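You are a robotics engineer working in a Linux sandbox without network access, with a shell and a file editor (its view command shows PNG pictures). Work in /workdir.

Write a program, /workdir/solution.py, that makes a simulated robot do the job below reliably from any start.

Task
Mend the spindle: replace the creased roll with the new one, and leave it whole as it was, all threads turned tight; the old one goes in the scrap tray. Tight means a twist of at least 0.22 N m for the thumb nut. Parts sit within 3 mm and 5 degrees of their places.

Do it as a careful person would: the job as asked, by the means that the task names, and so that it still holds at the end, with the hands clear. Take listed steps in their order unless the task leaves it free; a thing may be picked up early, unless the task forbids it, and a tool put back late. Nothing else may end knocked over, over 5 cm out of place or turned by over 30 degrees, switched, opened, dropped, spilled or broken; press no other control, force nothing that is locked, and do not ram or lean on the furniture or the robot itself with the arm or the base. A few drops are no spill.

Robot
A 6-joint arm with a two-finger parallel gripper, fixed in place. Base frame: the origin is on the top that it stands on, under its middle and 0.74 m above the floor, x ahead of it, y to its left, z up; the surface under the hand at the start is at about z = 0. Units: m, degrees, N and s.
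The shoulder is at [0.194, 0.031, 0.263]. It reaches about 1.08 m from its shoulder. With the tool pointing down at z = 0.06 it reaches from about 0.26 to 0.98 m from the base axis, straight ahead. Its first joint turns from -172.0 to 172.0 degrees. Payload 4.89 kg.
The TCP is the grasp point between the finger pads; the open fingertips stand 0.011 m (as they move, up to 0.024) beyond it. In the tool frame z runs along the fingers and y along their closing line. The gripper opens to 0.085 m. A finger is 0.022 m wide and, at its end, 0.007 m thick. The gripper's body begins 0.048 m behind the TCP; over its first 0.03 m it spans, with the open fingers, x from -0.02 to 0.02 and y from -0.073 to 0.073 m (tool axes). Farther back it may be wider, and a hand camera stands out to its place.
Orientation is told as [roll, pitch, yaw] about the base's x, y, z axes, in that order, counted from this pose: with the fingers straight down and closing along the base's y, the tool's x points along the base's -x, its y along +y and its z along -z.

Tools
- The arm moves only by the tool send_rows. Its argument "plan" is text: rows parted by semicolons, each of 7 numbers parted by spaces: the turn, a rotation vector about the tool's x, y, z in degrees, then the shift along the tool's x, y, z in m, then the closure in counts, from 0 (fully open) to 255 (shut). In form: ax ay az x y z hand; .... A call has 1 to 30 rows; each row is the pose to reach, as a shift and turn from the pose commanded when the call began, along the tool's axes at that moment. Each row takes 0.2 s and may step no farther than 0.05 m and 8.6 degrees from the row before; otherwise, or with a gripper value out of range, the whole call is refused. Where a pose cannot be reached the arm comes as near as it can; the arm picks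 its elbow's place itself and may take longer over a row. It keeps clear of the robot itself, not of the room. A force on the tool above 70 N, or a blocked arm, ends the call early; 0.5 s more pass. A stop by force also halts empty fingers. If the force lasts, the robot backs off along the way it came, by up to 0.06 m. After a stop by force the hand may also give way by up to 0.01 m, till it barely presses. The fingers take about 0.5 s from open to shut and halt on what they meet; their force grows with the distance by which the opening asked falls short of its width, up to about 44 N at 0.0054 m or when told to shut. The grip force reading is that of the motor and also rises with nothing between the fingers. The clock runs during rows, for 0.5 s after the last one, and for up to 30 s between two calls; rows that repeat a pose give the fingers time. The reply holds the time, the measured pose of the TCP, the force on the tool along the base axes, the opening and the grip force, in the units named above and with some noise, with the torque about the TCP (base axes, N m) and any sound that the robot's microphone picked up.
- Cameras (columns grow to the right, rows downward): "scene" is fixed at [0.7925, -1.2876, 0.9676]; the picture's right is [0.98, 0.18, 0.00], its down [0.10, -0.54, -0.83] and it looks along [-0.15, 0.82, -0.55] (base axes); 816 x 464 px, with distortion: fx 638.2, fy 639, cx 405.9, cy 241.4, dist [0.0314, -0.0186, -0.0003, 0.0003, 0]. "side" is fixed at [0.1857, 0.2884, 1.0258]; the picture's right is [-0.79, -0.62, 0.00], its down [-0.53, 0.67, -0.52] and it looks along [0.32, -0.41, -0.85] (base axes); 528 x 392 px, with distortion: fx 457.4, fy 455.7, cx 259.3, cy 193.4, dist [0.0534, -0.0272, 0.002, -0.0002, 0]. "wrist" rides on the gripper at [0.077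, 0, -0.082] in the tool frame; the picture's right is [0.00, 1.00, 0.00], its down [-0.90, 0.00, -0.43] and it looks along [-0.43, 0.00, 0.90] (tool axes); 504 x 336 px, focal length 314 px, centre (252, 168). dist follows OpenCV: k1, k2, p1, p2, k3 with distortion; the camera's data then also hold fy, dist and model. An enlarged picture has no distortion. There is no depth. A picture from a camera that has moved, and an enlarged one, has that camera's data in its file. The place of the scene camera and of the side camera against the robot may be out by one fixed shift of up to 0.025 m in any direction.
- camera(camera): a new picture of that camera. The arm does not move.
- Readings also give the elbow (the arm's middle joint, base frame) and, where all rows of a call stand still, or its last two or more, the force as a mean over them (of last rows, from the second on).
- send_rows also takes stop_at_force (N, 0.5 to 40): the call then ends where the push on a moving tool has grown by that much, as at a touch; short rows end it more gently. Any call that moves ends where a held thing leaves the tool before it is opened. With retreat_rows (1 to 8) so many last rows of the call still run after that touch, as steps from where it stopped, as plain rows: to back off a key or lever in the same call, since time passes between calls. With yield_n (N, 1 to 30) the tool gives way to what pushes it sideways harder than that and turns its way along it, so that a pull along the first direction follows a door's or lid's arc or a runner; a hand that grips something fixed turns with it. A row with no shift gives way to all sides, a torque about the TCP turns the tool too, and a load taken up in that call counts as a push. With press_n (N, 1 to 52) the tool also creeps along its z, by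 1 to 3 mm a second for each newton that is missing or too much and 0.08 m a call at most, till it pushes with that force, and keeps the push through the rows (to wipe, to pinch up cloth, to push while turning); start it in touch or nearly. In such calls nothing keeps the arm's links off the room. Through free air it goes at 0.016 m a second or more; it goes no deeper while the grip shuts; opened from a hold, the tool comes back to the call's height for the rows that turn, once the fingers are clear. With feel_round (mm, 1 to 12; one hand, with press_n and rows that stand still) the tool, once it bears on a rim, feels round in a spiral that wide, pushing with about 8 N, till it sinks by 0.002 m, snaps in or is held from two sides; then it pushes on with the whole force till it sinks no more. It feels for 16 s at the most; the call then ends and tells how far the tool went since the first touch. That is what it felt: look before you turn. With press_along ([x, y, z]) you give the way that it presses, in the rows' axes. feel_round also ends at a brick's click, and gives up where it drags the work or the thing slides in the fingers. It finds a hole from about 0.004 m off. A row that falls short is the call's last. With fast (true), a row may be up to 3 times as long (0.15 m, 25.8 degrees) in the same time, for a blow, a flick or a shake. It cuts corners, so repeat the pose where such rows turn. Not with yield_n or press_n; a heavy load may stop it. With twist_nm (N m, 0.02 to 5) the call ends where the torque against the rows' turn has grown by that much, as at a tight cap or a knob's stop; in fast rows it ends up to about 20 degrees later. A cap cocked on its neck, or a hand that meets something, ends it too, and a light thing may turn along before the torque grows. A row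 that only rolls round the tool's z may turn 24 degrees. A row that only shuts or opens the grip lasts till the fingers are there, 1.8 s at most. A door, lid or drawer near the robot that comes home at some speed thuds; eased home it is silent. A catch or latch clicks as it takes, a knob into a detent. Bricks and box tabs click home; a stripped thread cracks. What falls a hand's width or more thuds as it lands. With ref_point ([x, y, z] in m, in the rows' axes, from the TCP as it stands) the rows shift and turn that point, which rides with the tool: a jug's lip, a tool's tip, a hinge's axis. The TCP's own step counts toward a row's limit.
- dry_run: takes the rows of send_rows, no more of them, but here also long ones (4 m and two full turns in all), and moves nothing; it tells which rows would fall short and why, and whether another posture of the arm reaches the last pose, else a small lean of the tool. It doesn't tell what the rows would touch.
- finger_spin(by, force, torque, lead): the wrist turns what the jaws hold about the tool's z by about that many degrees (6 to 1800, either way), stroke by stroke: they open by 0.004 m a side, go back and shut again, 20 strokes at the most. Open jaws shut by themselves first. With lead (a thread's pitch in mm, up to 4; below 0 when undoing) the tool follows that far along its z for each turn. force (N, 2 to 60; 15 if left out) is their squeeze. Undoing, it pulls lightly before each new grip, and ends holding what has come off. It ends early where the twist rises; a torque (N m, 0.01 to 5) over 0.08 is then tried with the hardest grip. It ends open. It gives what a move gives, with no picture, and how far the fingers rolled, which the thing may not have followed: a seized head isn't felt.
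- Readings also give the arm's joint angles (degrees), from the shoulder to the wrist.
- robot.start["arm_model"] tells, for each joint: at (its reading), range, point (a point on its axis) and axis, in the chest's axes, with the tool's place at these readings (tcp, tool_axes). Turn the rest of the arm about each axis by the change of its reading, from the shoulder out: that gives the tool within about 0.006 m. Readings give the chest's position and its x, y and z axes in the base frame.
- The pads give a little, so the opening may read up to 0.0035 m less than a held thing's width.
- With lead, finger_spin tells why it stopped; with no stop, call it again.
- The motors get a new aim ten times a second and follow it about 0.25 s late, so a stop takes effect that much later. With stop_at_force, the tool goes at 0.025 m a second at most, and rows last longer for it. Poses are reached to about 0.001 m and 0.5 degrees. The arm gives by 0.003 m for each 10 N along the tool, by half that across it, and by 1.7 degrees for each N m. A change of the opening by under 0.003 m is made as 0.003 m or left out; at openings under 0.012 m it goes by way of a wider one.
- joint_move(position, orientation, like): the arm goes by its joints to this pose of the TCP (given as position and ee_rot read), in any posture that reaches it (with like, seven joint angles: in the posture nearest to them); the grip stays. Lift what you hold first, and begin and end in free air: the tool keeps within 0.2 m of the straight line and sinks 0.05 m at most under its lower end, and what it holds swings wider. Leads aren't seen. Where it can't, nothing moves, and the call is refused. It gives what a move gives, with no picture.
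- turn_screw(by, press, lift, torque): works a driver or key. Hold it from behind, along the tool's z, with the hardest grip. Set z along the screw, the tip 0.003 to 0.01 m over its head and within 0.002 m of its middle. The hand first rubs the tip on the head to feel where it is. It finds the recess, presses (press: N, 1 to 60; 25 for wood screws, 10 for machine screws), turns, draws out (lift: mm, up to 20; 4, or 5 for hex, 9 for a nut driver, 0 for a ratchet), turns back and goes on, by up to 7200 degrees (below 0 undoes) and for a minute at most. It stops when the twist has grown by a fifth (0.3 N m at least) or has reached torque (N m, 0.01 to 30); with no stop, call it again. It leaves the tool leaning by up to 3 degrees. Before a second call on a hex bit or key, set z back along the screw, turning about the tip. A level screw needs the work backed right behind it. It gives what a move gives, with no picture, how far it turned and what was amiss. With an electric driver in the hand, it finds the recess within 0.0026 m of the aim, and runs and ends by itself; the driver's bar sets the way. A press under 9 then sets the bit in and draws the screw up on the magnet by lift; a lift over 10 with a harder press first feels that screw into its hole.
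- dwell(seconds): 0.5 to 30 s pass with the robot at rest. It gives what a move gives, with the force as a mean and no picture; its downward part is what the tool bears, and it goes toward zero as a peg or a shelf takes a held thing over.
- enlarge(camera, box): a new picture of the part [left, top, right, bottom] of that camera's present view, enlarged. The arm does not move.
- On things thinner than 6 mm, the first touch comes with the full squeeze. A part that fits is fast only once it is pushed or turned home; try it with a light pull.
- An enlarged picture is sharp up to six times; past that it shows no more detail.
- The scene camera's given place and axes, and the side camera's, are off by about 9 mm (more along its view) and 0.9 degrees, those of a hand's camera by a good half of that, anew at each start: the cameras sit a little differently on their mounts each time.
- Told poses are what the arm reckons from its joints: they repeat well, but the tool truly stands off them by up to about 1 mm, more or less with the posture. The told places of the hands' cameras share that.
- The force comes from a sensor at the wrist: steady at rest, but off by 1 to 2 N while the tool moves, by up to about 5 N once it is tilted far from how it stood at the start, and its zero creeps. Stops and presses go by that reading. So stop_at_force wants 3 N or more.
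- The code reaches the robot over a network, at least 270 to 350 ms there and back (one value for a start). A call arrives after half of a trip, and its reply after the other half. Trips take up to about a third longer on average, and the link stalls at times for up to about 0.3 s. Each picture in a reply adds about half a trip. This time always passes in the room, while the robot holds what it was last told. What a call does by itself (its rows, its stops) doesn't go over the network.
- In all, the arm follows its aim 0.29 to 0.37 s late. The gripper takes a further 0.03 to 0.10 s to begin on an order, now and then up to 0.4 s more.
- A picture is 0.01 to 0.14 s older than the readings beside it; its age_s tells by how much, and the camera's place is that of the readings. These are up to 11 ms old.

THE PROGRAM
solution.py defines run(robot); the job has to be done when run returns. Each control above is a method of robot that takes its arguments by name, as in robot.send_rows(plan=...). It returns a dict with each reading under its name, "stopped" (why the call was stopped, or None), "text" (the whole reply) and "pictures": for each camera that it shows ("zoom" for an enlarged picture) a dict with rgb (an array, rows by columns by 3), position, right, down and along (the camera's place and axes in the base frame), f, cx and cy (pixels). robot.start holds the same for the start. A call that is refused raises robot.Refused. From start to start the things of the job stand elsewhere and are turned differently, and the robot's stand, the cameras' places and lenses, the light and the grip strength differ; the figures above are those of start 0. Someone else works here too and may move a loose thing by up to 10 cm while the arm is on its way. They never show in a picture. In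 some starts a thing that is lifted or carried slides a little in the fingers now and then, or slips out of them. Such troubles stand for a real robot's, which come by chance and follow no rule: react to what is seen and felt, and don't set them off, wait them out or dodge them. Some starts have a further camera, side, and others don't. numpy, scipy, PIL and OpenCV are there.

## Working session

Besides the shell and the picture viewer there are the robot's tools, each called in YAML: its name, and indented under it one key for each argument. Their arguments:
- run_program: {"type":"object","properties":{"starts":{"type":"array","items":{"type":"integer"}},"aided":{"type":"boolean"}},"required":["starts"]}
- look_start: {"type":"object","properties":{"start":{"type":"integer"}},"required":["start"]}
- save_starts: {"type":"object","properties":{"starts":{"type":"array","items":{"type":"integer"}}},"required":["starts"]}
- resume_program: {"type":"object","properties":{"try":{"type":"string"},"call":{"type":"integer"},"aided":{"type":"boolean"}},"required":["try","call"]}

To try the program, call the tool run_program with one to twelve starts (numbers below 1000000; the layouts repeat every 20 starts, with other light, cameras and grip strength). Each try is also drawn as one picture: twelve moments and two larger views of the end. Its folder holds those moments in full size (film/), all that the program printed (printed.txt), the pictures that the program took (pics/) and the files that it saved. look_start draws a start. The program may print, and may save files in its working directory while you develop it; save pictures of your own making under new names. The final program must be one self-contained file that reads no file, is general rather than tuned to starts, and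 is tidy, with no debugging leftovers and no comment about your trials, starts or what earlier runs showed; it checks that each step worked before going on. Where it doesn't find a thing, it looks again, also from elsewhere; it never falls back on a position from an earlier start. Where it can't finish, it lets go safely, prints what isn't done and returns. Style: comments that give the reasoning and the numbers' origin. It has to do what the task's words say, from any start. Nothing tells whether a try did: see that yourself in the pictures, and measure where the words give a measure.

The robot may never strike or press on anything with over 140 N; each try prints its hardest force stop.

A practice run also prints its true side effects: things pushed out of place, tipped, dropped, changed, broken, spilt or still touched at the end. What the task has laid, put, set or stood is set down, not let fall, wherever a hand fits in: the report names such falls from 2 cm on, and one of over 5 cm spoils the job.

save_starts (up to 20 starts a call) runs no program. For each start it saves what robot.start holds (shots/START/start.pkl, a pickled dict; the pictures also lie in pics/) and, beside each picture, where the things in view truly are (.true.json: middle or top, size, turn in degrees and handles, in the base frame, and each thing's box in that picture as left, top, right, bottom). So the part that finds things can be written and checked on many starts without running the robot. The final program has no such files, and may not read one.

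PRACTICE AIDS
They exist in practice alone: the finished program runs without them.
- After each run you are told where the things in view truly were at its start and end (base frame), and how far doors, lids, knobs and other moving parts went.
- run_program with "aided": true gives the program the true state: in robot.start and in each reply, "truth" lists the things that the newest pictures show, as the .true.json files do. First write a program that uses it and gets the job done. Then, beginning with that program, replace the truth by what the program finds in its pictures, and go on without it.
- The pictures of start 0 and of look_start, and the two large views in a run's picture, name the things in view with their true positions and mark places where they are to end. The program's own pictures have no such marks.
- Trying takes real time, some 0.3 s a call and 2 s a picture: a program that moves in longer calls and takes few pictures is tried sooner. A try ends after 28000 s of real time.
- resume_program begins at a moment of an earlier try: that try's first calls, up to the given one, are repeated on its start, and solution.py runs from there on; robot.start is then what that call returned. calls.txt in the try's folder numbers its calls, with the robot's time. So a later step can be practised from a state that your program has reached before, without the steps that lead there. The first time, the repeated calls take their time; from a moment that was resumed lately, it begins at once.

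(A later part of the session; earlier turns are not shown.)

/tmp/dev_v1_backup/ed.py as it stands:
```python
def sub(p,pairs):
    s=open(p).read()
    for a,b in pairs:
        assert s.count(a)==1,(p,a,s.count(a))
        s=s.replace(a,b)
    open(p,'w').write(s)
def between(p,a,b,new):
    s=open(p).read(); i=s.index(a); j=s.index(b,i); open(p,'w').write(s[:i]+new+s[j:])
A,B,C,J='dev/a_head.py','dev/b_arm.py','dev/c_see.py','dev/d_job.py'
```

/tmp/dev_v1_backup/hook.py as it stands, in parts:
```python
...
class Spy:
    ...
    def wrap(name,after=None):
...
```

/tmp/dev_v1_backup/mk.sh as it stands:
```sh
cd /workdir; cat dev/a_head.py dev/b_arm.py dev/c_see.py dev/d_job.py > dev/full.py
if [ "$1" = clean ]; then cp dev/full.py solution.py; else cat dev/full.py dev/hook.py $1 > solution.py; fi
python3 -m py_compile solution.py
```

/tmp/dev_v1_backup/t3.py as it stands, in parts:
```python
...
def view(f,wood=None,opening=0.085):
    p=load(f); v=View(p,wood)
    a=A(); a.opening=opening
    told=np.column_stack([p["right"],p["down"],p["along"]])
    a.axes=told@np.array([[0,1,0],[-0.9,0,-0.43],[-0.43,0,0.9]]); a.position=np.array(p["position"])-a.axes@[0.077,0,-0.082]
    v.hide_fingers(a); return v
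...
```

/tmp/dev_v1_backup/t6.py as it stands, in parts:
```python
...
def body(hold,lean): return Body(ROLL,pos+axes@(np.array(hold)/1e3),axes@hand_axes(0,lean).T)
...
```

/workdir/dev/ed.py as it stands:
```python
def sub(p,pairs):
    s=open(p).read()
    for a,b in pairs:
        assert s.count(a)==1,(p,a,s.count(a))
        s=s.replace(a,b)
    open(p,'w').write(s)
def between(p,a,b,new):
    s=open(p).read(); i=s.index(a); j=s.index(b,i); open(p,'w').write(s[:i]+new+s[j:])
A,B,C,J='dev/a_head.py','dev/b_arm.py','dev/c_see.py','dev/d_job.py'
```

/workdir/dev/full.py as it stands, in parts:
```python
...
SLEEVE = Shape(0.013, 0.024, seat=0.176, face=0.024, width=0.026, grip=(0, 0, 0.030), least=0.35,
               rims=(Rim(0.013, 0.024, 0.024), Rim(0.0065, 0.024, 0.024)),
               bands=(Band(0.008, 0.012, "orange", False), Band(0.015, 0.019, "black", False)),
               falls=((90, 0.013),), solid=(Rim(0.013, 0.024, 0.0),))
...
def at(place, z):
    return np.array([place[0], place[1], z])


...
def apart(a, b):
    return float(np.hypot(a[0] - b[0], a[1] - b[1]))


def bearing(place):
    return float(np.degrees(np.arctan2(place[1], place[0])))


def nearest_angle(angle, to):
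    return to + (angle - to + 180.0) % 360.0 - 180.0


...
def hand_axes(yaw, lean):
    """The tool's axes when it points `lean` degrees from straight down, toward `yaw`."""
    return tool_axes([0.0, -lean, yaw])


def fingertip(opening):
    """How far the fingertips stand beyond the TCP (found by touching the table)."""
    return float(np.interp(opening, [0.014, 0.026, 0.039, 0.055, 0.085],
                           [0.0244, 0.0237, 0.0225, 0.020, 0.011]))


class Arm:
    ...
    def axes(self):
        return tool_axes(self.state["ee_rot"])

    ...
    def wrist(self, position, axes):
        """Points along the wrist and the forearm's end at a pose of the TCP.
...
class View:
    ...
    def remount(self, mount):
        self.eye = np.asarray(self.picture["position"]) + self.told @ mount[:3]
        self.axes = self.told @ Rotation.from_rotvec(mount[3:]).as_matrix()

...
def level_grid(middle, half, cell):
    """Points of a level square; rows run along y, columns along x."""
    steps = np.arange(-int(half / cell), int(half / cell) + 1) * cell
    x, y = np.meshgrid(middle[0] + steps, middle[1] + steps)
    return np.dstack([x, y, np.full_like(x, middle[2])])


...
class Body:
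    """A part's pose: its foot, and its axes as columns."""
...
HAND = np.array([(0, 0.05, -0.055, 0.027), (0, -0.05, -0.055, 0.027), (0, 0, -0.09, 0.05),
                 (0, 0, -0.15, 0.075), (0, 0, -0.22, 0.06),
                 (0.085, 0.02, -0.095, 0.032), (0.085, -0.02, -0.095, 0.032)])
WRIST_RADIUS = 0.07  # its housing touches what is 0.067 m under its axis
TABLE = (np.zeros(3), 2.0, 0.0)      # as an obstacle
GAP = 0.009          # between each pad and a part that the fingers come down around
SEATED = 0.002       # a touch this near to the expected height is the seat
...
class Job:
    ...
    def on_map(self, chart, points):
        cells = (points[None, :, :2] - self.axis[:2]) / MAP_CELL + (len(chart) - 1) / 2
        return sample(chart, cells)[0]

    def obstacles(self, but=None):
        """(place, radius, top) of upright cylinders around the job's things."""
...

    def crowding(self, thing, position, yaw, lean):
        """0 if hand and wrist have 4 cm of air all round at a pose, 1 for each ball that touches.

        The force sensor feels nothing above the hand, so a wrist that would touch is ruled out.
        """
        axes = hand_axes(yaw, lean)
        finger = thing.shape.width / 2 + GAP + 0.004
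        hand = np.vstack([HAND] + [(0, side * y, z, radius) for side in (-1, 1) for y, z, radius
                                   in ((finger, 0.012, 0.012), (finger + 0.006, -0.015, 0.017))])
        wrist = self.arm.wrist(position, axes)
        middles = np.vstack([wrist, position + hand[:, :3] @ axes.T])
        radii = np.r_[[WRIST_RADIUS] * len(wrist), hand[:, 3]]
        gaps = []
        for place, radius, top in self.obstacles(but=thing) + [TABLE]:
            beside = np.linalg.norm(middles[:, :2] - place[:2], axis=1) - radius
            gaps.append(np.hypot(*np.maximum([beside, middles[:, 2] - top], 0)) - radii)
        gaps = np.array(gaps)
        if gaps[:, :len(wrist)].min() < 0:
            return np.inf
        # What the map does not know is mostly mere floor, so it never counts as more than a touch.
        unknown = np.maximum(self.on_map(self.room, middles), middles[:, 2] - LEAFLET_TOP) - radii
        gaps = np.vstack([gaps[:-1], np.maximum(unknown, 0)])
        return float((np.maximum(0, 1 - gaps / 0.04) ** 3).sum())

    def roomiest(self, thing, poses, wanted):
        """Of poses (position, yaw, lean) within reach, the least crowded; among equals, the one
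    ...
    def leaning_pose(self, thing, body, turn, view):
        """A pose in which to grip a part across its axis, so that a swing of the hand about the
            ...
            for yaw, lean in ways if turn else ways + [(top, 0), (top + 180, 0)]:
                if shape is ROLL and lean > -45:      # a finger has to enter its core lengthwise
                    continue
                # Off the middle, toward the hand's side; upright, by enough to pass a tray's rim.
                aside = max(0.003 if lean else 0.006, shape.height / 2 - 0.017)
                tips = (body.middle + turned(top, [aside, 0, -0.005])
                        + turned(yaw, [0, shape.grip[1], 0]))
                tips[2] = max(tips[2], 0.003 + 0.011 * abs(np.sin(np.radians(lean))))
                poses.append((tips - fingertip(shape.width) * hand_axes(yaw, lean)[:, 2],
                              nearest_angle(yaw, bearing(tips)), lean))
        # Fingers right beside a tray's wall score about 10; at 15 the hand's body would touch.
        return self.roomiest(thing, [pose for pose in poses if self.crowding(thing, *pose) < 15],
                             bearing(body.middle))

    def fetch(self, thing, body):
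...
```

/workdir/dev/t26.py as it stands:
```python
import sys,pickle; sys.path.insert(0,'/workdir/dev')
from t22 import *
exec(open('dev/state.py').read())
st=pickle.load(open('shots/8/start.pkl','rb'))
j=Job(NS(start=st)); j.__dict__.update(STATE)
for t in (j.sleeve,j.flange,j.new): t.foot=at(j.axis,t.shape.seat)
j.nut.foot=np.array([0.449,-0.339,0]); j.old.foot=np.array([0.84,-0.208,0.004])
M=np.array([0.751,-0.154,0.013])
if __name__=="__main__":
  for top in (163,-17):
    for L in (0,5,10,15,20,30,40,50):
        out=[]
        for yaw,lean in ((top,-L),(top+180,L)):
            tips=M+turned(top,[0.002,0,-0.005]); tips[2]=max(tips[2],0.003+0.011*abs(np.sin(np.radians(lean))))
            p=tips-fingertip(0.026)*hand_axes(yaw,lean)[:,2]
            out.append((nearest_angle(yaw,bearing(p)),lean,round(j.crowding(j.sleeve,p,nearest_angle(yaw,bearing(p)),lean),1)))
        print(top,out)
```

resume_program:
  try: "042_start108"
  call: 189
  aided: true

```text
start 108: the program ran to its end; ended at 1075 s after 183 calls; force stops 0; side effects: none; picture: runs/047_start108/film.png
truly, at the start (base frame, m): lower flange middle [0.559, -0.148, 0.041], turned -45.0 degrees; new roll middle [0.62, -0.338, 0.06], turned 31.0 degrees; upper flange middle [0.559, -0.148, 0.153], turned -45.0 degrees; brake sleeve middle [0.559, -0.148, 0.188], turned -45.0 degrees; thumb nut middle [0.559, -0.148, 0.212], turned -45.0 degrees; creased roll middle [0.559, -0.148, 0.085], turned -45.0 degrees; film scrap top [0.836, -0.207, 0.004], turned -22.0 degrees
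truly, at the end (base frame, m): lower flange middle [0.558, -0.149, 0.04], turned -47.0 degrees; new roll middle [0.558, -0.15, 0.085], turned 101.0 degrees; upper flange middle [0.558, -0.149, 0.152], turned -45.0 degrees; brake sleeve middle [0.558, -0.148, 0.188], turned 0.0 degrees; thumb nut middle [0.559, -0.148, 0.212], turned -124.0 degrees; creased roll middle [0.84, -0.208, 0.064], turned -165.0 degrees
done 0.33
```

```bash
cd /workdir; dev/L 047_start108 | sed -n '/fetch/,$p' | grep -v -E "recognise|EXC in (park|fetch|pick)|confirm|sight" | cut -c1-130
```

```text
[61] fetch brake sleeve 
[63] EXC in roomiest Unfinished('the arm has no room at a place of the brake sleeve')
[65] roomiest brake sleeve [ 0.745 -0.153  0.032] yaw -17 lean 0 crowd 9.50
[72] park brake sleeve
[74] roomiest brake sleeve [ 0.542 -0.417  0.03 ] yaw -15 lean -0 crowd 0.05
[75] still_bare True
[78] check_hold hold [-6.9  0.3 30.1] lean -0.3 False sup 0.44 err [-0.2  0.   0.4] tilt 90 yaw -15.0
[79] lower (0.0, 0.022) -> 0.0011 hold [-6.9  0.3 30.1] lean -0.3 None sup 0.44 err [-0.2  0.   0.1] tilt 90 yaw -15.0
[81] find brake sleeve
[91] fetch brake sleeve 
[95] roomiest brake sleeve [ 0.544 -0.436  0.029] yaw 76 lean 36 crowd 8.42
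[102] park brake sleeve
[108] roomiest brake sleeve [ 0.564 -0.43   0.029] yaw -5 lean -54 crowd 0.00
[109] still_bare False
[110] SLID brake sleeve [-4.8  0.4 23.2 90. ] -> [-4.1  0.1 24.   4. ] z 0.153 t 772.5 held since 763.5
[112] check_hold hold [-13.6   0.1  31.3] lean -50.9 True sup 0.83 err [ 0.3 -0.1  0. ] tilt 4 yaw -19.0
[113] SLID brake sleeve [-4.1  0.1 24.   4. ] -> [-4.3  0.4 24.2  1. ] z 0.154 t 775.0 held since 763.5
[115] lower (0.0, 0.022) -> 0.0006 hold [-13.6   0.1  31.3] lean -50.9 None sup 0.83 err [0.3 0.4 0.6] tilt 1 yaw -19.0
[117] find brake sleeve
[122] roomiest brake sleeve [ 0.548 -0.429  0.03 ] yaw -35 lean 0 crowd 0.15
[134] check_hold hold [ 0.3 -0.2 30.7] lean 0.3 True sup 0.99 err [-0.2 -0.1 -0.5] tilt 0 yaw -19.0
[134] stack brake sleeve
[136] roomiest brake sleeve [ 0.559 -0.149  0.207] yaw -15 lean 0 crowd 3.11
[139] check_hold hold [ 0.2  0.1 30.9] lean 0.1 True sup 0.96 err [-0.2 -0.4 -0.2] tilt 0 yaw 0.0
[142] check_hold hold [ 0.1 -0.  30.3] lean 0.2 True sup 0.93 err [ 0.8 -0.5 -1. ] tilt 0 yaw 0.0
[142] lower (0.176, 0.216) -> 0.0200 hold [ 0.1 -0.  30.3] lean 0.2 None sup 0.93 err [ 0.8 -0.5 -1. ] tilt 0 yaw 0.0
[143] STOP stopped in row 3: it sank and bears again, or is held from two sides; the commanded pose is now the measured one
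[144] lower (0.176, 0.216) -> -0.0003 hold [ 0.1 -0.  30.3] lean 0.2 None sup 0.93 err [-0.1 -0.7 -0.3] tilt 0 yaw 0.0
[149] locate brake sleeve [ 0.5589 -0.149   0.1753] err [ 0.9 -1.  -0.7] tilt 0 yaw 0.0
[149] seated brake sleeve True
[149] take_nut thumb nut
[149] pick thumb nut
[149] find thumb nut
[154] roomiest thumb nut [ 0.448 -0.339  0.03 ] yaw -15 lean 0 crowd 0.15
[165] check_hold hold [-0.5  0.  30.2] lean -0.9 True sup 0.90 err [-0.2  0.1 -0.1] tilt 0 yaw -86.0
[165] screw_on thumb nut
[167] roomiest thumb nut [ 0.559 -0.149  0.239] yaw -15 lean -1 crowd 0.60
[170] check_hold hold [-0.  -0.5 30.1] lean -0.7 True sup 0.80 err [-0.2  0.1  0.6] tilt 1 yaw -86.0
[171] lower (0.209, 0.216) -> 0.0000 hold [-0.  -0.5 30.1] lean -0.7 None sup 0.80 err [-0.7  0.1  0. ] tilt 0 yaw -87.0
[174] STOP the twist at the wrist rose to the torque asked for
[174] MOVED thumb nut [ 0.559 -0.148  0.217] -> [ 0.559 -0.148  0.212] tilt 0 hand [0.5587, -0.1486, 0.2308]
[182] locate thumb nut [ 0.5583 -0.1487  0.2006] err [-0.7 -0.7  0.6] tilt 0 yaw -124.0
[182] seated thumb nut True
[182] fastened True torque 0.33
```

```bash
cd /workdir; cat > /tmp/e.py <<'E'
import sys; sys.path.insert(0,'dev')
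from ed import *
sub(J,[
("""TABLE = (np.zeros(3), 2.0, 0.0)      # as an obstacle
""",""),
("""    def crowding(self, thing, position, yaw, lean):
""","""    def air(self, thing, middles, radii):
        \"\"\"The gaps between balls (columns) and what stands round a thing (rows).\"\"\"
        gaps = []
        for place, radius, top in self.obstacles(but=thing):
            beside = np.linalg.norm(middles[:, :2] - place[:2], axis=1) - radius
            gaps.append(np.hypot(*np.maximum([beside, middles[:, 2] - top], 0)) - radii)
        return np.array(gaps)

    def crowding(self, thing, position, yaw, lean):
"""),
("""        gaps = []
        for place, radius, top in self.obstacles(but=thing) + [TABLE]:
            beside = np.linalg.norm(middles[:, :2] - place[:2], axis=1) - radius
            gaps.append(np.hypot(*np.maximum([beside, middles[:, 2] - top], 0)) - radii)
        gaps = np.array(gaps)
        if gaps[:, :len(wrist)].min() < 0:
""","""        gaps = self.air(thing, middles, radii)
        if gaps[:, :len(wrist)].min() < 0 or wrist[:, 2].min() < WRIST_RADIUS:
"""),
("np.vstack([gaps[:-1], np.maximum(unknown, 0)])","np.vstack([gaps, np.maximum(unknown, 0)])"),
("""                poses.append((tips - fingertip(shape.width) * hand_axes(yaw, lean)[:, 2],
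                              nearest_angle(yaw, bearing(tips)), lean))
        # Fingers right beside a tray's wall score about 10; at 15 the hand's body would touch.
        return self.roomiest(thing, [pose for pose in poses if self.crowding(thing, *pose) < 15],
                             bearing(body.middle))
""","""                axes = hand_axes(yaw, lean)
                position = tips - fingertip(shape.width) * axes[:, 2]
                # The balls stand out about 0.01 m from the hand that they wrap.
                if self.air(thing, position + HAND[:, :3] @ axes.T, HAND[:, 3]).min() > -0.01:
                    poses.append((position, nearest_angle(yaw, bearing(tips)), lean))
        return self.roomiest(thing, poses, bearing(body.middle))
"""),
])
E
python3 /tmp/e.py; sh dev/mk.sh; awk 'length>100' dev/full.py; grep -n "TABLE" dev/full.py; cat > dev/t27.py <<'E'
import sys; sys.path.insert(0,'/workdir/dev')
from t26 import *
v=view('runs/042_start108/pics/222_wrist.png',j.wood,0.044); v.remount(j.mount); v.seen[:]=1
j.arm.reaches=lambda *a:True
def lying(shape,m,head,tilt=90):
    ax=Rotation.from_euler("zyz",[0,tilt,head],degrees=True).as_matrix(); return Body(shape,np.array(m)-shape.height/2*ax[:,2],ax)
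for turn in (90,0):
    try: print(turn,j.leaning_pose(j.sleeve,lying(SLEEVE,M,73),turn,v))
    except Unfinished as e: print(turn,e)
# feasibility over the table, with bare table assumed round the part
class W:
    def share(s,*a): return 1
for thing,h in ((j.sleeve,0.013),(j.nut,0.019)):
    n=[0,0,0]; bad=[]
    for p in level_grid(j.axis,0.5,0.05).reshape(-1,3):
        if j.on_map(j.bare,p[None])[0]<0.025 or apart(p,(0,0))>0.9: continue
        for head in range(0,360,60):
            for k,turn in enumerate((90,0)):
                try: j.leaning_pose(thing,lying(thing.shape,at(p,h),head),turn,W()); n[k]+=1; break
                except Unfinished: pass
            else: n[2]+=1; bad.append((*np.round((p-j.axis)[:2],2).tolist(),head))
    print(thing.name,n,bad[:14])
E
python3 dev/t27.py
```

```text
90 the arm has no room at a place of the brake sleeve
0 (array([ 0.74526217, -0.15224577,  0.0317    ]), np.float64(-17.00000000000003), 0)
brake sleeve [894, 28, 2] [(0.1, 0.05, 0), (0.1, 0.05, 180)]
thumb nut [737, 174, 13] [(-0.05, -0.1, 120), (0.05, -0.1, 0), (0.05, -0.1, 120), (0.05, -0.1, 180), (0.1, -0.05, 0), (0.1, -0.05, 60), (0.1, -0.05, 180), (0.15, -0.05, 0), (0.15, -0.05, 180), (0.1, 0.05, 0), (0.1, 0.05, 180), (0.1, 0.05, 240), (0.05, 0.1, 180)]
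```

run_program:
  starts: [112,113,114,115,116,117,118,119,120,121,122,123]
  aided: true

```text
start 112: the program ran to its end; ended at 853 s after 239 calls; force stops 0; side effects: none; picture: runs/048_start112/film.png
truly, at the start (base frame, m): lower flange middle [0.45, 0.29, 0.041], turned 0.0 degrees; new roll middle [0.644, 0.207, 0.06], turned 100.0 degrees; upper flange middle [0.45, 0.29, 0.153], turned 0.0 degrees; brake sleeve middle [0.45, 0.29, 0.188], turned 0.0 degrees; thumb nut middle [0.45, 0.29, 0.212], turned 0.0 degrees; creased roll middle [0.45, 0.29, 0.085], turned 0.0 degrees; film scrap top [0.752, 0.464, 0.004], turned -24.0 degrees
truly, at the end (base frame, m): lower flange middle [0.45, 0.29, 0.04], turned -2.0 degrees; new roll middle [0.45, 0.29, 0.085], turned -180.0 degrees; upper flange middle [0.449, 0.29, 0.152], turned 0.0 degrees; brake sleeve middle [0.45, 0.29, 0.188], turned -1.0 degrees; thumb nut middle [0.45, 0.29, 0.212], turned -51.0 degrees; creased roll middle [0.758, 0.467, 0.064], turned -82.0 degrees; film scrap top [0.752, 0.464, 0.004], turned -24.0 degrees
The spindle is mended; the thumb nut took 0.38 N m.

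start 113: the program ran to its end; ended at 863 s after 256 calls; force stops 0; side effects: none; picture: runs/048_start113/film.png
truly, at the start (base frame, m): lower flange middle [0.45, 0.19, 0.041], turned 0.0 degrees; new roll middle [0.648, 0.143, 0.06], turned 96.0 degrees; upper flange middle [0.45, 0.19, 0.153], turned 0.0 degrees; brake sleeve middle [0.45, 0.19, 0.188], turned 0.0 degrees; thumb nut middle [0.45, 0.19, 0.212], turned 0.0 degrees; creased roll middle [0.45, 0.19, 0.085], turned 0.0 degrees; film scrap top [0.799, 0.372, 0.004], turned 20.0 degrees; film spindle leaflet middle [0.126, 0.376, 0.133], turned 19.0 degrees
truly, at the end (base frame, m): lower flange middle [0.45, 0.19, 0.04], turned -1.0 degrees; new roll middle [0.45, 0.19, 0.085], turned 106.0 degrees; upper flange middle [0.45, 0.19, 0.152], turned 0.0 degrees; brake sleeve middle [0.45, 0.19, 0.188], turned 1.0 degrees; thumb nut middle [0.45, 0.19, 0.212], turned -40.0 degrees; creased roll middle [0.801, 0.374, 0.064], turned -80.0 degrees; film scrap top [0.799, 0.372, 0.004], turned 20.0 degrees
The spindle is mended; the thumb nut took 0.36 N m.

start 114: the program ran to its end; ended at 839 s after 248 calls; force stops 0; side effects: none; picture: runs/048_start114/film.png
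truly, at the start (base frame, m): lower flange middle [0.523, -0.255, 0.041], turned -45.0 degrees; new roll middle [0.637, -0.361, 0.06], turned 64.0 degrees; upper flange middle [0.523, -0.255, 0.153], turned -45.0 degrees; brake sleeve middle [0.523, -0.255, 0.188], turned -45.0 degrees; thumb nut middle [0.523, -0.255, 0.212], turned -45.0 degrees; creased roll middle [0.523, -0.255, 0.085], turned -45.0 degrees; film scrap top [0.872, -0.44, 0.004], turned -73.0 degrees; film spindle leaflet middle [0.482, 0.194, 0.133], turned -54.0 degrees
truly, at the end (base frame, m): lower flange middle [0.523, -0.255, 0.04], turned -45.0 degrees; new roll middle [0.523, -0.255, 0.085], turned 65.0 degrees; upper flange middle [0.523, -0.254, 0.152], turned -44.0 degrees; brake sleeve middle [0.524, -0.254, 0.188], turned -44.0 degrees; thumb nut middle [0.523, -0.255, 0.212], turned -90.0 degrees; creased roll middle [0.88, -0.442, 0.064], turned -106.0 degrees; film scrap top [0.872, -0.44, 0.004], turned -73.0 degrees
The spindle is mended; the thumb nut took 0.36 N m.

start 115: the program ran to its end; ended at 820 s after 242 calls; force stops 0; side effects: none; picture: runs/048_start115/film.png
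truly, at the start (base frame, m): lower flange middle [0.255, 0.382, 0.041], turned 45.0 degrees; new roll middle [0.42, 0.454, 0.06], turned 80.0 degrees; upper flange middle [0.255, 0.382, 0.153], turned 45.0 degrees; brake sleeve middle [0.255, 0.382, 0.188], turned 45.0 degrees; thumb nut middle [0.255, 0.382, 0.212], turned 45.0 degrees; creased roll middle [0.255, 0.382, 0.085], turned 45.0 degrees; film scrap top [0.305, 0.732, 0.004], turned 22.0 degrees
truly, at the end (base frame, m): lower flange middle [0.255, 0.381, 0.04], turned 43.0 degrees; new roll middle [0.254, 0.381, 0.085], turned 99.0 degrees; upper flange middle [0.255, 0.381, 0.152], turned 44.0 degrees; brake sleeve middle [0.255, 0.382, 0.188], turned 44.0 degrees; thumb nut middle [0.255, 0.382, 0.212], turned -3.0 degrees; creased roll middle [0.305, 0.738, 0.064], turned -36.0 degrees; film scrap top [0.305, 0.732, 0.004], turned 22.0 degrees
The spindle is mended; the thumb nut took 0.42 N m.

start 116: the program ran to its end; ended at 956 s after 306 calls; force stops 0; side effects: none; picture: runs/048_start116/film.png
truly, at the start (base frame, m): lower flange middle [0.523, -0.113, 0.041], turned -45.0 degrees; new roll middle [0.639, -0.388, 0.06], turned -17.0 degrees; upper flange middle [0.523, -0.113, 0.153], turned -45.0 degrees; brake sleeve middle [0.523, -0.113, 0.188], turned -45.0 degrees; thumb nut middle [0.523, -0.113, 0.212], turned -45.0 degrees; creased roll middle [0.523, -0.113, 0.085], turned -45.0 degrees; film scrap top [0.752, -0.179, 0.004], turned -58.0 degrees; film spindle leaflet middle [0.55, 0.155, 0.133], turned -50.0 degrees
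truly, at the end (base frame, m): lower flange middle [0.523, -0.113, 0.04], turned -45.0 degrees; new roll middle [0.523, -0.113, 0.085], turned 54.0 degrees; upper flange middle [0.523, -0.114, 0.152], turned -50.0 degrees; brake sleeve middle [0.524, -0.113, 0.188], turned -52.0 degrees; thumb nut middle [0.523, -0.113, 0.212], turned -97.0 degrees; creased roll middle [0.755, -0.181, 0.064], turned -59.0 degrees; film scrap top [0.752, -0.179, 0.004], turned -58.0 degrees; film spindle leaflet middle [0.55, 0.155, 0.133], turned -50.0 degrees; scrap tray middle [0.752, -0.179, 0.018], turned -58.0 degrees
The spindle is mended; the thumb nut took 0.38 N m.

start 117: the program ran to its end; ended at 883 s after 259 calls; force stops 0; side effects: none; picture: runs/048_start117/film.png
truly, at the start (base frame, m): lower flange middle [0.453, -0.255, 0.041], turned -45.0 degrees; new roll middle [0.58, -0.523, 0.06], turned 91.0 degrees; upper flange middle [0.453, -0.255, 0.153], turned -45.0 degrees; brake sleeve middle [0.453, -0.255, 0.188], turned -45.0 degrees; thumb nut middle [0.453, -0.255, 0.212], turned -45.0 degrees; creased roll middle [0.453, -0.255, 0.085], turned -45.0 degrees; film scrap top [0.781, -0.302, 0.004], turned -32.0 degrees
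truly, at the end (base frame, m): lower flange middle [0.453, -0.254, 0.04], turned -45.0 degrees; new roll middle [0.452, -0.255, 0.085], turned 161.0 degrees; upper flange middle [0.453, -0.255, 0.152], turned -47.0 degrees; brake sleeve middle [0.453, -0.255, 0.188], turned -46.0 degrees; thumb nut middle [0.453, -0.255, 0.212], turned -90.0 degrees; creased roll middle [0.79, -0.302, 0.064], turned -126.0 degrees; film scrap top [0.781, -0.302, 0.004], turned -32.0 degrees
The spindle is mended; the thumb nut took 0.37 N m.

start 118: the program ran to its end; ended at 844 s after 235 calls; force stops 0; side effects: none; picture: runs/048_start118/film.png
truly, at the start (base frame, m): lower flange middle [0.523, -0.113, 0.041], turned -45.0 degrees; new roll middle [0.704, -0.155, 0.06], turned 129.0 degrees; upper flange middle [0.523, -0.113, 0.153], turned -45.0 degrees; brake sleeve middle [0.523, -0.113, 0.188], turned -45.0 degrees; thumb nut middle [0.523, -0.113, 0.212], turned -45.0 degrees; creased roll middle [0.523, -0.113, 0.085], turned -45.0 degrees; film scrap top [0.865, -0.29, 0.004], turned -55.0 degrees
truly, at the end (base frame, m): lower flange middle [0.523, -0.113, 0.04], turned -46.0 degrees; new roll middle [0.523, -0.113, 0.085], turned 139.0 degrees; upper flange middle [0.523, -0.113, 0.152], turned -45.0 degrees; brake sleeve middle [0.523, -0.113, 0.188], turned -46.0 degrees; thumb nut middle [0.523, -0.113, 0.212], turned -92.0 degrees; creased roll middle [0.867, -0.289, 0.064], turned -82.0 degrees; film scrap top [0.865, -0.29, 0.004], turned -55.0 degrees
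The spindle is mended; the thumb nut took 0.36 N m.

start 119: the program ran to its end; ended at 935 s after 285 calls; force stops 0; side effects: none; picture: runs/048_start119/film.png
truly, at the start (base frame, m): lower flange middle [0.559, -0.219, 0.041], turned -45.0 degrees; new roll middle [0.605, -0.432, 0.06], turned -71.0 degrees; upper flange middle [0.559, -0.219, 0.153], turned -45.0 degrees; brake sleeve middle [0.559, -0.219, 0.188], turned -45.0 degrees; thumb nut middle [0.559, -0.219, 0.212], turned -45.0 degrees; creased roll middle [0.559, -0.219, 0.085], turned -45.0 degrees; film scrap top [0.838, -0.408, 0.004], turned -40.0 degrees
truly, at the end (base frame, m): lower flange middle [0.559, -0.219, 0.04], turned -45.0 degrees; new roll middle [0.558, -0.219, 0.085], turned -13.0 degrees; upper flange middle [0.559, -0.219, 0.152], turned -48.0 degrees; brake sleeve middle [0.559, -0.22, 0.188], turned -44.0 degrees; thumb nut middle [0.559, -0.219, 0.212], turned -80.0 degrees; creased roll middle [0.842, -0.406, 0.064], turned -110.0 degrees; film scrap top [0.838, -0.407, 0.004], turned -40.0 degrees
The spindle is mended; the thumb nut took 0.42 N m.

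start 120: the program ran to its end; ended at 850 s after 233 calls; force stops 0; side effects: none; picture: runs/048_start120/film.png
truly, at the start (base frame, m): lower flange middle [0.559, -0.148, 0.041], turned -45.0 degrees; new roll middle [0.65, -0.363, 0.06], turned 77.0 degrees; upper flange middle [0.559, -0.148, 0.153], turned -45.0 degrees; brake sleeve middle [0.559, -0.148, 0.188], turned -45.0 degrees; thumb nut middle [0.559, -0.148, 0.212], turned -45.0 degrees; creased roll middle [0.559, -0.148, 0.085], turned -45.0 degrees; film scrap top [0.885, -0.216, 0.004], turned -26.0 degrees; film spindle leaflet middle [0.583, 0.167, 0.133], turned -39.0 degrees
truly, at the end (base frame, m): lower flange middle [0.559, -0.149, 0.04], turned -45.0 degrees; new roll middle [0.559, -0.148, 0.085], turned 138.0 degrees; upper flange middle [0.558, -0.149, 0.152], turned -45.0 degrees; brake sleeve middle [0.559, -0.149, 0.188], turned -45.0 degrees; thumb nut middle [0.559, -0.148, 0.212], turned -85.0 degrees; creased roll middle [0.891, -0.216, 0.064], turned -94.0 degrees; film scrap top [0.885, -0.215, 0.004], turned -26.0 degrees; film spindle leaflet middle [0.583, 0.167, 0.133], turned -39.0 degrees
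The spindle is mended; the thumb nut took 0.35 N m.

start 121: the program ran to its end; ended at 885 s after 263 calls; force stops 0; side effects: none; picture: runs/048_start121/film.png
truly, at the start (base frame, m): lower flange middle [0.523, -0.113, 0.041], turned -45.0 degrees; new roll middle [0.592, -0.314, 0.06], turned -142.0 degrees; upper flange middle [0.523, -0.113, 0.153], turned -45.0 degrees; brake sleeve middle [0.523, -0.113, 0.188], turned -45.0 degrees; thumb nut middle [0.523, -0.113, 0.212], turned -45.0 degrees; creased roll middle [0.523, -0.113, 0.085], turned -45.0 degrees; film scrap top [0.802, -0.133, 0.004], turned -44.0 degrees; film spindle leaflet middle [0.423, 0.248, 0.133], turned -43.0 degrees
truly, at the end (base frame, m): lower flange middle [0.523, -0.113, 0.04], turned -45.0 degrees; new roll middle [0.523, -0.113, 0.085], turned -71.0 degrees; upper flange middle [0.524, -0.113, 0.152], turned -45.0 degrees; brake sleeve middle [0.524, -0.113, 0.188], turned -45.0 degrees; thumb nut middle [0.523, -0.113, 0.212], turned -99.0 degrees; creased roll middle [0.808, -0.133, 0.064], turned -162.0 degrees; film scrap top [0.802, -0.133, 0.004], turned -44.0 degrees
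The spindle is mended; the thumb nut took 0.37 N m.

start 122: the program ran to its end; ended at 826 s after 231 calls; force stops 0; side effects: none; picture: runs/048_start122/film.png
truly, at the start (base frame, m): lower flange middle [0.453, -0.255, 0.041], turned -45.0 degrees; new roll middle [0.508, -0.471, 0.06], turned -22.0 degrees; upper flange middle [0.453, -0.255, 0.153], turned -45.0 degrees; brake sleeve middle [0.453, -0.255, 0.188], turned -45.0 degrees; thumb nut middle [0.453, -0.255, 0.212], turned -45.0 degrees; creased roll middle [0.453, -0.255, 0.085], turned -45.0 degrees; film scrap top [0.747, -0.431, 0.004], turned -26.0 degrees
truly, at the end (base frame, m): lower flange middle [0.452, -0.255, 0.04], turned -45.0 degrees; new roll middle [0.451, -0.254, 0.085], turned 48.0 degrees; upper flange middle [0.452, -0.254, 0.152], turned -45.0 degrees; brake sleeve middle [0.453, -0.254, 0.188], turned -45.0 degrees; thumb nut middle [0.453, -0.255, 0.212], turned -89.0 degrees; creased roll middle [0.752, -0.434, 0.064], turned -115.0 degrees; film scrap top [0.748, -0.431, 0.004], turned -26.0 degrees; film spindle leaflet middle [0.516, 0.051, 0.133], turned -43.0 degrees
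The spindle is mended; the thumb nut took 0.44 N m.

start 123: the program ran to its end; ended at 848 s after 254 calls; force stops 0; side effects: none; picture: runs/048_start123/film.png
truly, at the start (base frame, m): lower flange middle [0.488, -0.219, 0.041], turned -45.0 degrees; new roll middle [0.574, -0.416, 0.06], turned 110.0 degrees; upper flange middle [0.488, -0.219, 0.153], turned -45.0 degrees; brake sleeve middle [0.488, -0.219, 0.188], turned -45.0 degrees; thumb nut middle [0.488, -0.219, 0.212], turned -45.0 degrees; creased roll middle [0.488, -0.219, 0.085], turned -45.0 degrees; film scrap top [0.786, -0.466, 0.004], turned -45.0 degrees
truly, at the end (base frame, m): lower flange middle [0.488, -0.22, 0.04], turned -46.0 degrees; new roll middle [0.489, -0.219, 0.085], turned 168.0 degrees; upper flange middle [0.488, -0.22, 0.152], turned -44.0 degrees; brake sleeve middle [0.488, -0.219, 0.188], turned -45.0 degrees; thumb nut middle [0.488, -0.219, 0.212], turned -82.0 degrees; creased roll middle [0.789, -0.467, 0.064], turned -123.0 degrees; film scrap top [0.786, -0.466, 0.004], turned -45.0 degrees
The spindle is mended; the thumb nut took 0.42 N m.
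```

```bash
cd /workdir; dev/T $(cd runs; ls -d 048_*)
```

```text
== 048_start112
[227] SLID thumb nut [ 0.2 -0.  18.3  0. ] -> [ 0.8  0.3 16.3  0. ] z 0.221 t 664.2 held since 637.2
[238] fastened True torque 0.38
   feel_round: 1
== 048_start113
[131] MOVED new roll [0.648 0.143 0.06 ] -> [0.585 0.173 0.06 ] tilt 0 hand [0.6191, 0.1748, 0.145]
[245] SLID thumb nut [-0.5  0.2 17.3  2. ] -> [-0.4  0.2 17.3  0. ] z 0.221 t 679.3 held since 671.0
[255] fastened True torque 0.36
   feel_round: 0
== 048_start114
[34] SLID thumb nut [-0.4  0.3 20.7  0. ] -> [-0.5 -0.  21.   2. ] z 0.226 t 262.3 held since 133.2
[140] SLID new roll [ 31.7 -43.7  54.4   1. ] -> [ 28.1 -43.8  58.9   4. ] z 0.133 t 460.2 held since 449.8
[146] SLID new roll [ 28.6 -43.8  58.7   4. ] -> [ 27.8 -43.7  59.3   0. ] z 0.283 t 477.4 held since 449.8
[247] fastened True torque 0.36
   feel_round: 0
== 048_start115
[36] SLID thumb nut [ 1.1 -0.1 17.4  0. ] -> [-1.6  0.3 17.6  0. ] z 0.227 t 266.9 held since 141.4
[241] fastened True torque 0.42
   feel_round: 2
== 048_start116
[34] SLID thumb nut [-0.2  0.3 17.6  0. ] -> [-0.3  0.5 18.6  2. ] z 0.226 t 263.6 held since 134.4
[112] SLID creased roll [ 39.8 -44.1  69.2   1. ] -> [ 42.6 -40.9  72.9   3. ] z 0.097 t 410.0 held since 403.4
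[113] check_hold hold [ 64.4 -44.8 105.6] lean 35.0 False sup 1.00 err [ 2.4 -2.9 20.7] tilt 3 yaw -64.0
[116] check_hold hold [ 64.4 -44.8 105.6] lean 35.0 False sup 1.00 err [ 1.5 -0.9 19.6] tilt 2 yaw -64.0
[120] SLID creased roll [ 41.8 -42.2  72.1   2. ] -> [ 42.8 -40.3  73.3   3. ] z 0.063 t 428.4 held since 403.4
[121] check_hold hold [ 64.4 -44.8 105.6] lean 35.0 False sup 0.70 err [-0.8 -2.  21.2] tilt 3 yaw -143.0
[122] SLID creased roll [ 42.8 -40.3  73.3   3. ] -> [ 41.5 -43.1  72.5   2. ] z 0.062 t 432.6 held since 403.4
[125] SLID creased roll [ 42.1 -42.6  72.    2. ] -> [ 41.5 -44.5  71.2   0. ] z 0.06 t 437.5 held since 403.4
[126] check_hold hold [ 64.4 -44.8 105.6] lean 35.0 False sup 0.65 err [ 1.1 -0.1 18.6] tilt 0 yaw -143.0
[131] check_hold hold [ 64.4 -44.8 105.6] lean 35.0 False sup 0.45 err [-0.1 -1.2 19.6] tilt 1 yaw 147.0
[133] check_hold hold [ 64.4 -44.8 105.6] lean 35.0 False sup 0.38 err [ 0.1  0.  19. ] tilt 0 yaw 147.0
[133] lower (0.0, 0.022) -> 0.0190 hold [ 64.4 -44.8 105.6] lean 35.0 None sup 0.38 err [ 0.1  0.  19. ] tilt 0 yaw 147.0
[136] still_bare False
[137] STOP stopped in row 7: the held thing left the tool; the commanded pose is now the measured one
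[137] SLID creased roll [ 41.5 -44.2  71.6   0. ] -> [180.9  40.6 234.9   2. ] z 0.062 t 458.2 held since 403.4
[137] EXC in park Lost()
[137] EXC in scrap Lost()
[141] scrapped creased roll False
[187] SLID new roll [ 27.5 -44.   59.    4. ] -> [ 28.4 -44.3  59.5   1. ] z 0.284 t 555.5 held since 551.4
[241] STOP stopped in row 5: the held thing left the tool; the commanded pose is now the measured one
[241] EXC in stack Lost()
[244] seated brake sleeve False
[305] fastened True torque 0.38
   feel_round: 0
== 048_start117
[160] MOVED upper flange [ 0.443 -0.585  0.024] -> [ 0.42  -0.659  0.024] tilt 0 hand [0.4442, -0.5843, 0.1097]
[161] sight upper flange NONE
[258] fastened True torque 0.37
   feel_round: 0
== 048_start118
[234] fastened True torque 0.36
   feel_round: 0
== 048_start119
[168] HEARD ['heard: thud']
[168] STOP stopped in row 7: the held thing left the tool; the commanded pose is now the measured one
[168] EXC in stack Lost()
[170] seated upper flange False
[191] HEARD ['heard: thud']
[191] STOP stopped in row 8: the held thing left the tool; the commanded pose is now the measured one
[191] EXC in stack Lost()
[193] seated upper flange False
[284] fastened True torque 0.42
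   feel_round: 0
== 048_start120
[232] fastened True torque 0.35
   feel_round: 0
== 048_start121
[159] MOVED upper flange [0.774 0.077 0.024] -> [0.695 0.108 0.024] tilt 0 hand [0.7734, 0.0778, 0.1104]
[160] sight upper flange NONE
[262] fastened True torque 0.37
   feel_round: 2
== 048_start122
[230] fastened True torque 0.44
   feel_round: 0
== 048_start123
[67] check_hold hold [ 0.1 -0.1 30.7] lean 0.4 True sup 0.59 err [ 0.4 -0.5 -0.5] tilt 0 yaw -45.0
[253] fastened True torque 0.42
   feel_round: 1
```

```bash
cd /workdir; sed -n '/^\[10[5-9]\]/,/^\[142\]/p' runs/048_start116/log.txt | sed -E 's/ T \[[^]]*\]//' | cut -c1-175 | head -n 56; sed -n '/^\[23[7-9]\]/,/^\[256\]/p' runs/048_start116/log.txt | grep -v '  \. ' | cut -c1-150
```

```text
[105]   . send_rows  t 393.4 [0.4827, -0.0949, 0.1485] [0.3, -35.1, 57.7] F [2.7, -1.3, 0.7] op 0.0348  
[106]   . send_rows  t 395.2 [0.4826, -0.095, 0.1486] [0.5, -35.0, 57.5] F [2.2, -2.2, 1.4] op 0.0164  
[107] check_hold hold [ 64.4 -44.8 105.6] lean 35.0 True sup 0.93 err [ 0.5  1.5 -0.2] tilt 0 yaw -45.0
[107] scrap creased roll
[109] roomiest creased roll [ 0.727 -0.15   0.127] yaw 37 lean 35 crowd 0.00
[110]   . send_rows {'stop_at_force': 20} t 403.4 [0.4827, -0.0942, 0.2952] [0.3, -34.7, 57.6] F [2.1, -1.7, -4.1] op 0.0133  
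[111]   . send_rows {'stop_at_force': 20} t 406.2 [0.4824, -0.0953, 0.3397] [0.3, -34.7, 57.6] F [2.7, -1.5, -3.8] op 0.0133  
[112]   . send_rows  t 410.0 [0.7277, -0.1497, 0.1812] [0.1, -35.3, 36.7] F [2.6, -1.6, -3.3] op 0.0133  
[112] SLID creased roll [ 39.8 -44.1  69.2   1. ] -> [ 42.6 -40.9  72.9   3. ] z 0.097 t 410.0 held since 403.4
[113] check_hold hold [ 64.4 -44.8 105.6] lean 35.0 False sup 1.00 err [ 2.4 -2.9 20.7] tilt 3 yaw -64.0
[114]   . send_rows  t 414.1 [0.7261, -0.1492, 0.1815] [0.1, -34.9, 36.2] F [2.6, -1.7, -3.8] op 0.0133  
[115]   . send_rows {'stop_at_force': 5} t 418.8 [0.7263, -0.149, 0.149] [-0.1, -34.9, 36.3] F [2.4, -1.6, -3.3] op 0.0133 STOP stopped in row 19: the force on the tool change
[116] check_hold hold [ 64.4 -44.8 105.6] lean 35.0 False sup 1.00 err [ 1.5 -0.9 19.6] tilt 2 yaw -64.0
[116] lower (0.004, 0.057999999999999996) -> 0.0216 hold [ 64.4 -44.8 105.6] lean 35.0 None sup 1.00 err [ 1.5 -0.9 19.6] tilt 2 yaw -64.0
[116] park creased roll
[118] roomiest creased roll [ 0.538 -0.395  0.123] yaw -42 lean 35 crowd 0.18
[119] still_bare True
[120]   . send_rows  t 428.4 [0.5378, -0.3947, 0.1473] [-0.4, -35.4, -41.9] F [1.2, -0.4, 0.9] op 0.0133  
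[120] SLID creased roll [ 41.8 -42.2  72.1   2. ] -> [ 42.8 -40.3  73.3   3. ] z 0.063 t 428.4 held since 403.4
[121] check_hold hold [ 64.4 -44.8 105.6] lean 35.0 False sup 0.70 err [-0.8 -2.  21.2] tilt 3 yaw -143.0
[122]   . send_rows  t 432.6 [0.5383, -0.395, 0.1452] [0.0, -35.0, -42.2] F [1.2, -0.4, 1.8] op 0.0127  
[122] SLID creased roll [ 42.8 -40.3  73.3   3. ] -> [ 41.5 -43.1  72.5   2. ] z 0.062 t 432.6 held since 403.4
[123]   . send_rows  t 434.1 [0.5375, -0.394, 0.1448] [0.0, -35.1, -42.0] F [1.3, -1.7, 0.4] op 0.0127  
[124]   . send_rows  t 435.7 [0.5374, -0.3952, 0.1453] [0.3, -34.9, -42.3] F [0.8, -1.0, -1.2] op 0.0127  
[125]   . send_rows {'stop_at_force': 5} t 437.5 [0.5378, -0.3954, 0.1421] [0.0, -35.0, -42.2] F [0.3, -1.2, -1.8] op 0.0127 STOP stopped in row 4: the force on the tool chang
[125] SLID creased roll [ 42.1 -42.6  72.    2. ] -> [ 41.5 -44.5  71.2   0. ] z 0.06 t 437.5 held since 403.4
[126] check_hold hold [ 64.4 -44.8 105.6] lean 35.0 False sup 0.65 err [ 1.1 -0.1 18.6] tilt 0 yaw -143.0
[126] lower (0.0, 0.022) -> 0.0187 hold [ 64.4 -44.8 105.6] lean 35.0 None sup 0.65 err [ 1.1 -0.1 18.6] tilt 0 yaw -143.0
[128] roomiest creased roll [ 0.398 -0.413  0.123] yaw -112 lean 35 crowd 0.00
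[129] still_bare True
[130]   . send_rows  t 447.5 [0.3984, -0.4128, 0.145] [-0.1, -34.6, -111.9] F [-3.6, 0.5, -3.6] op 0.0127  
[131] check_hold hold [ 64.4 -44.8 105.6] lean 35.0 False sup 0.45 err [-0.1 -1.2 19.6] tilt 1 yaw 147.0
[132]   . send_rows {'stop_at_force': 5} t 452.0 [0.3991, -0.4119, 0.1421] [-0.6, -34.8, -112.1] F [-3.6, 1.1, -2.1] op 0.0127 STOP stopped in row 4: the force on the tool cha
[133] check_hold hold [ 64.4 -44.8 105.6] lean 35.0 False sup 0.38 err [ 0.1  0.  19. ] tilt 0 yaw 147.0
[133] lower (0.0, 0.022) -> 0.0190 hold [ 64.4 -44.8 105.6] lean 35.0 None sup 0.38 err [ 0.1  0.  19. ] tilt 0 yaw 147.0
[135] roomiest creased roll [ 0.24  -0.328  0.123] yaw -182 lean 35 crowd 0.38
[136] still_bare False
[137]   . send_rows  t 458.2 [0.3973, -0.4128, 0.3581] [0.0, -34.5, -111.8] F [-3.3, 0.5, 0.2] op 0.0 STOP stopped in row 7: the held thing left the tool; the commanded pose i
[137] STOP stopped in row 7: the held thing left the tool; the commanded pose is now the measured one
[137] SLID creased roll [ 41.5 -44.2  71.6   0. ] -> [180.9  40.6 234.9   2. ] z 0.062 t 458.2 held since 403.4
[137] EXC in park Lost()
[137] EXC in scrap Lost()
[137] recover creased roll
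[138]   . send_rows  t 459.9 [0.3974, -0.4128, 0.3579] [0.0, -34.4, -111.8] F [-3.3, 0.5, 0.2] op 0.0348  
[139]   . send_rows {'stop_at_force': 10} t 461.0 [0.3974, -0.4128, 0.3579] [0.0, -34.4, -111.8] F [-3.4, 0.3, 0.2] op 0.0348  
[140]   . send_rows  t 465.1 [0.7225, -0.1725, 0.3099] [0.0, -0.2, -13.6] F [-0.1, -0.3, 0.2] op 0.0348  
[141] scrapped creased roll False
[141] find_tray
[142]   . send_rows  t 467.4 [0.7238, -0.1725, 0.3095] [-0.1, 0.4, -13.1] F [0.0, -0.6, 0.2] op 0.0348  
[238] check_hold hold [ 0.5 -0.2 30.2] lean 0.2 True sup 0.98 err [ 0.7 -0.4 -0.5] tilt 0 yaw -45.0
[238] stack brake sleeve
[240] roomiest brake sleeve [ 0.524 -0.113  0.206] yaw -12 lean 0 crowd 3.25
[241] STOP stopped in row 5: the held thing left the tool; the commanded pose is now the measured one
[241] EXC in stack Lost()
[241] recover brake sleeve
[244] seated brake sleeve False
[244] pick brake sleeve
[244] find brake sleeve
[247] recognise brake sleeve at [ 0.553 -0.284  0.   ] sup [0.97] tilt 0 head 0 err [ 0.4 -0.3  0. ] tilt 0 yaw -47.0
[249] roomiest brake sleeve [ 0.553 -0.283  0.03 ] yaw -12 lean 0 crowd 0.02
[255] recognise brake sleeve at [ 0.553 -0.283  0.   ] sup [0.96] tilt 0 head 0 err [ 0.6 -0.3  0. ] tilt 0 yaw -47.0
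[255] sight brake sleeve ok
```

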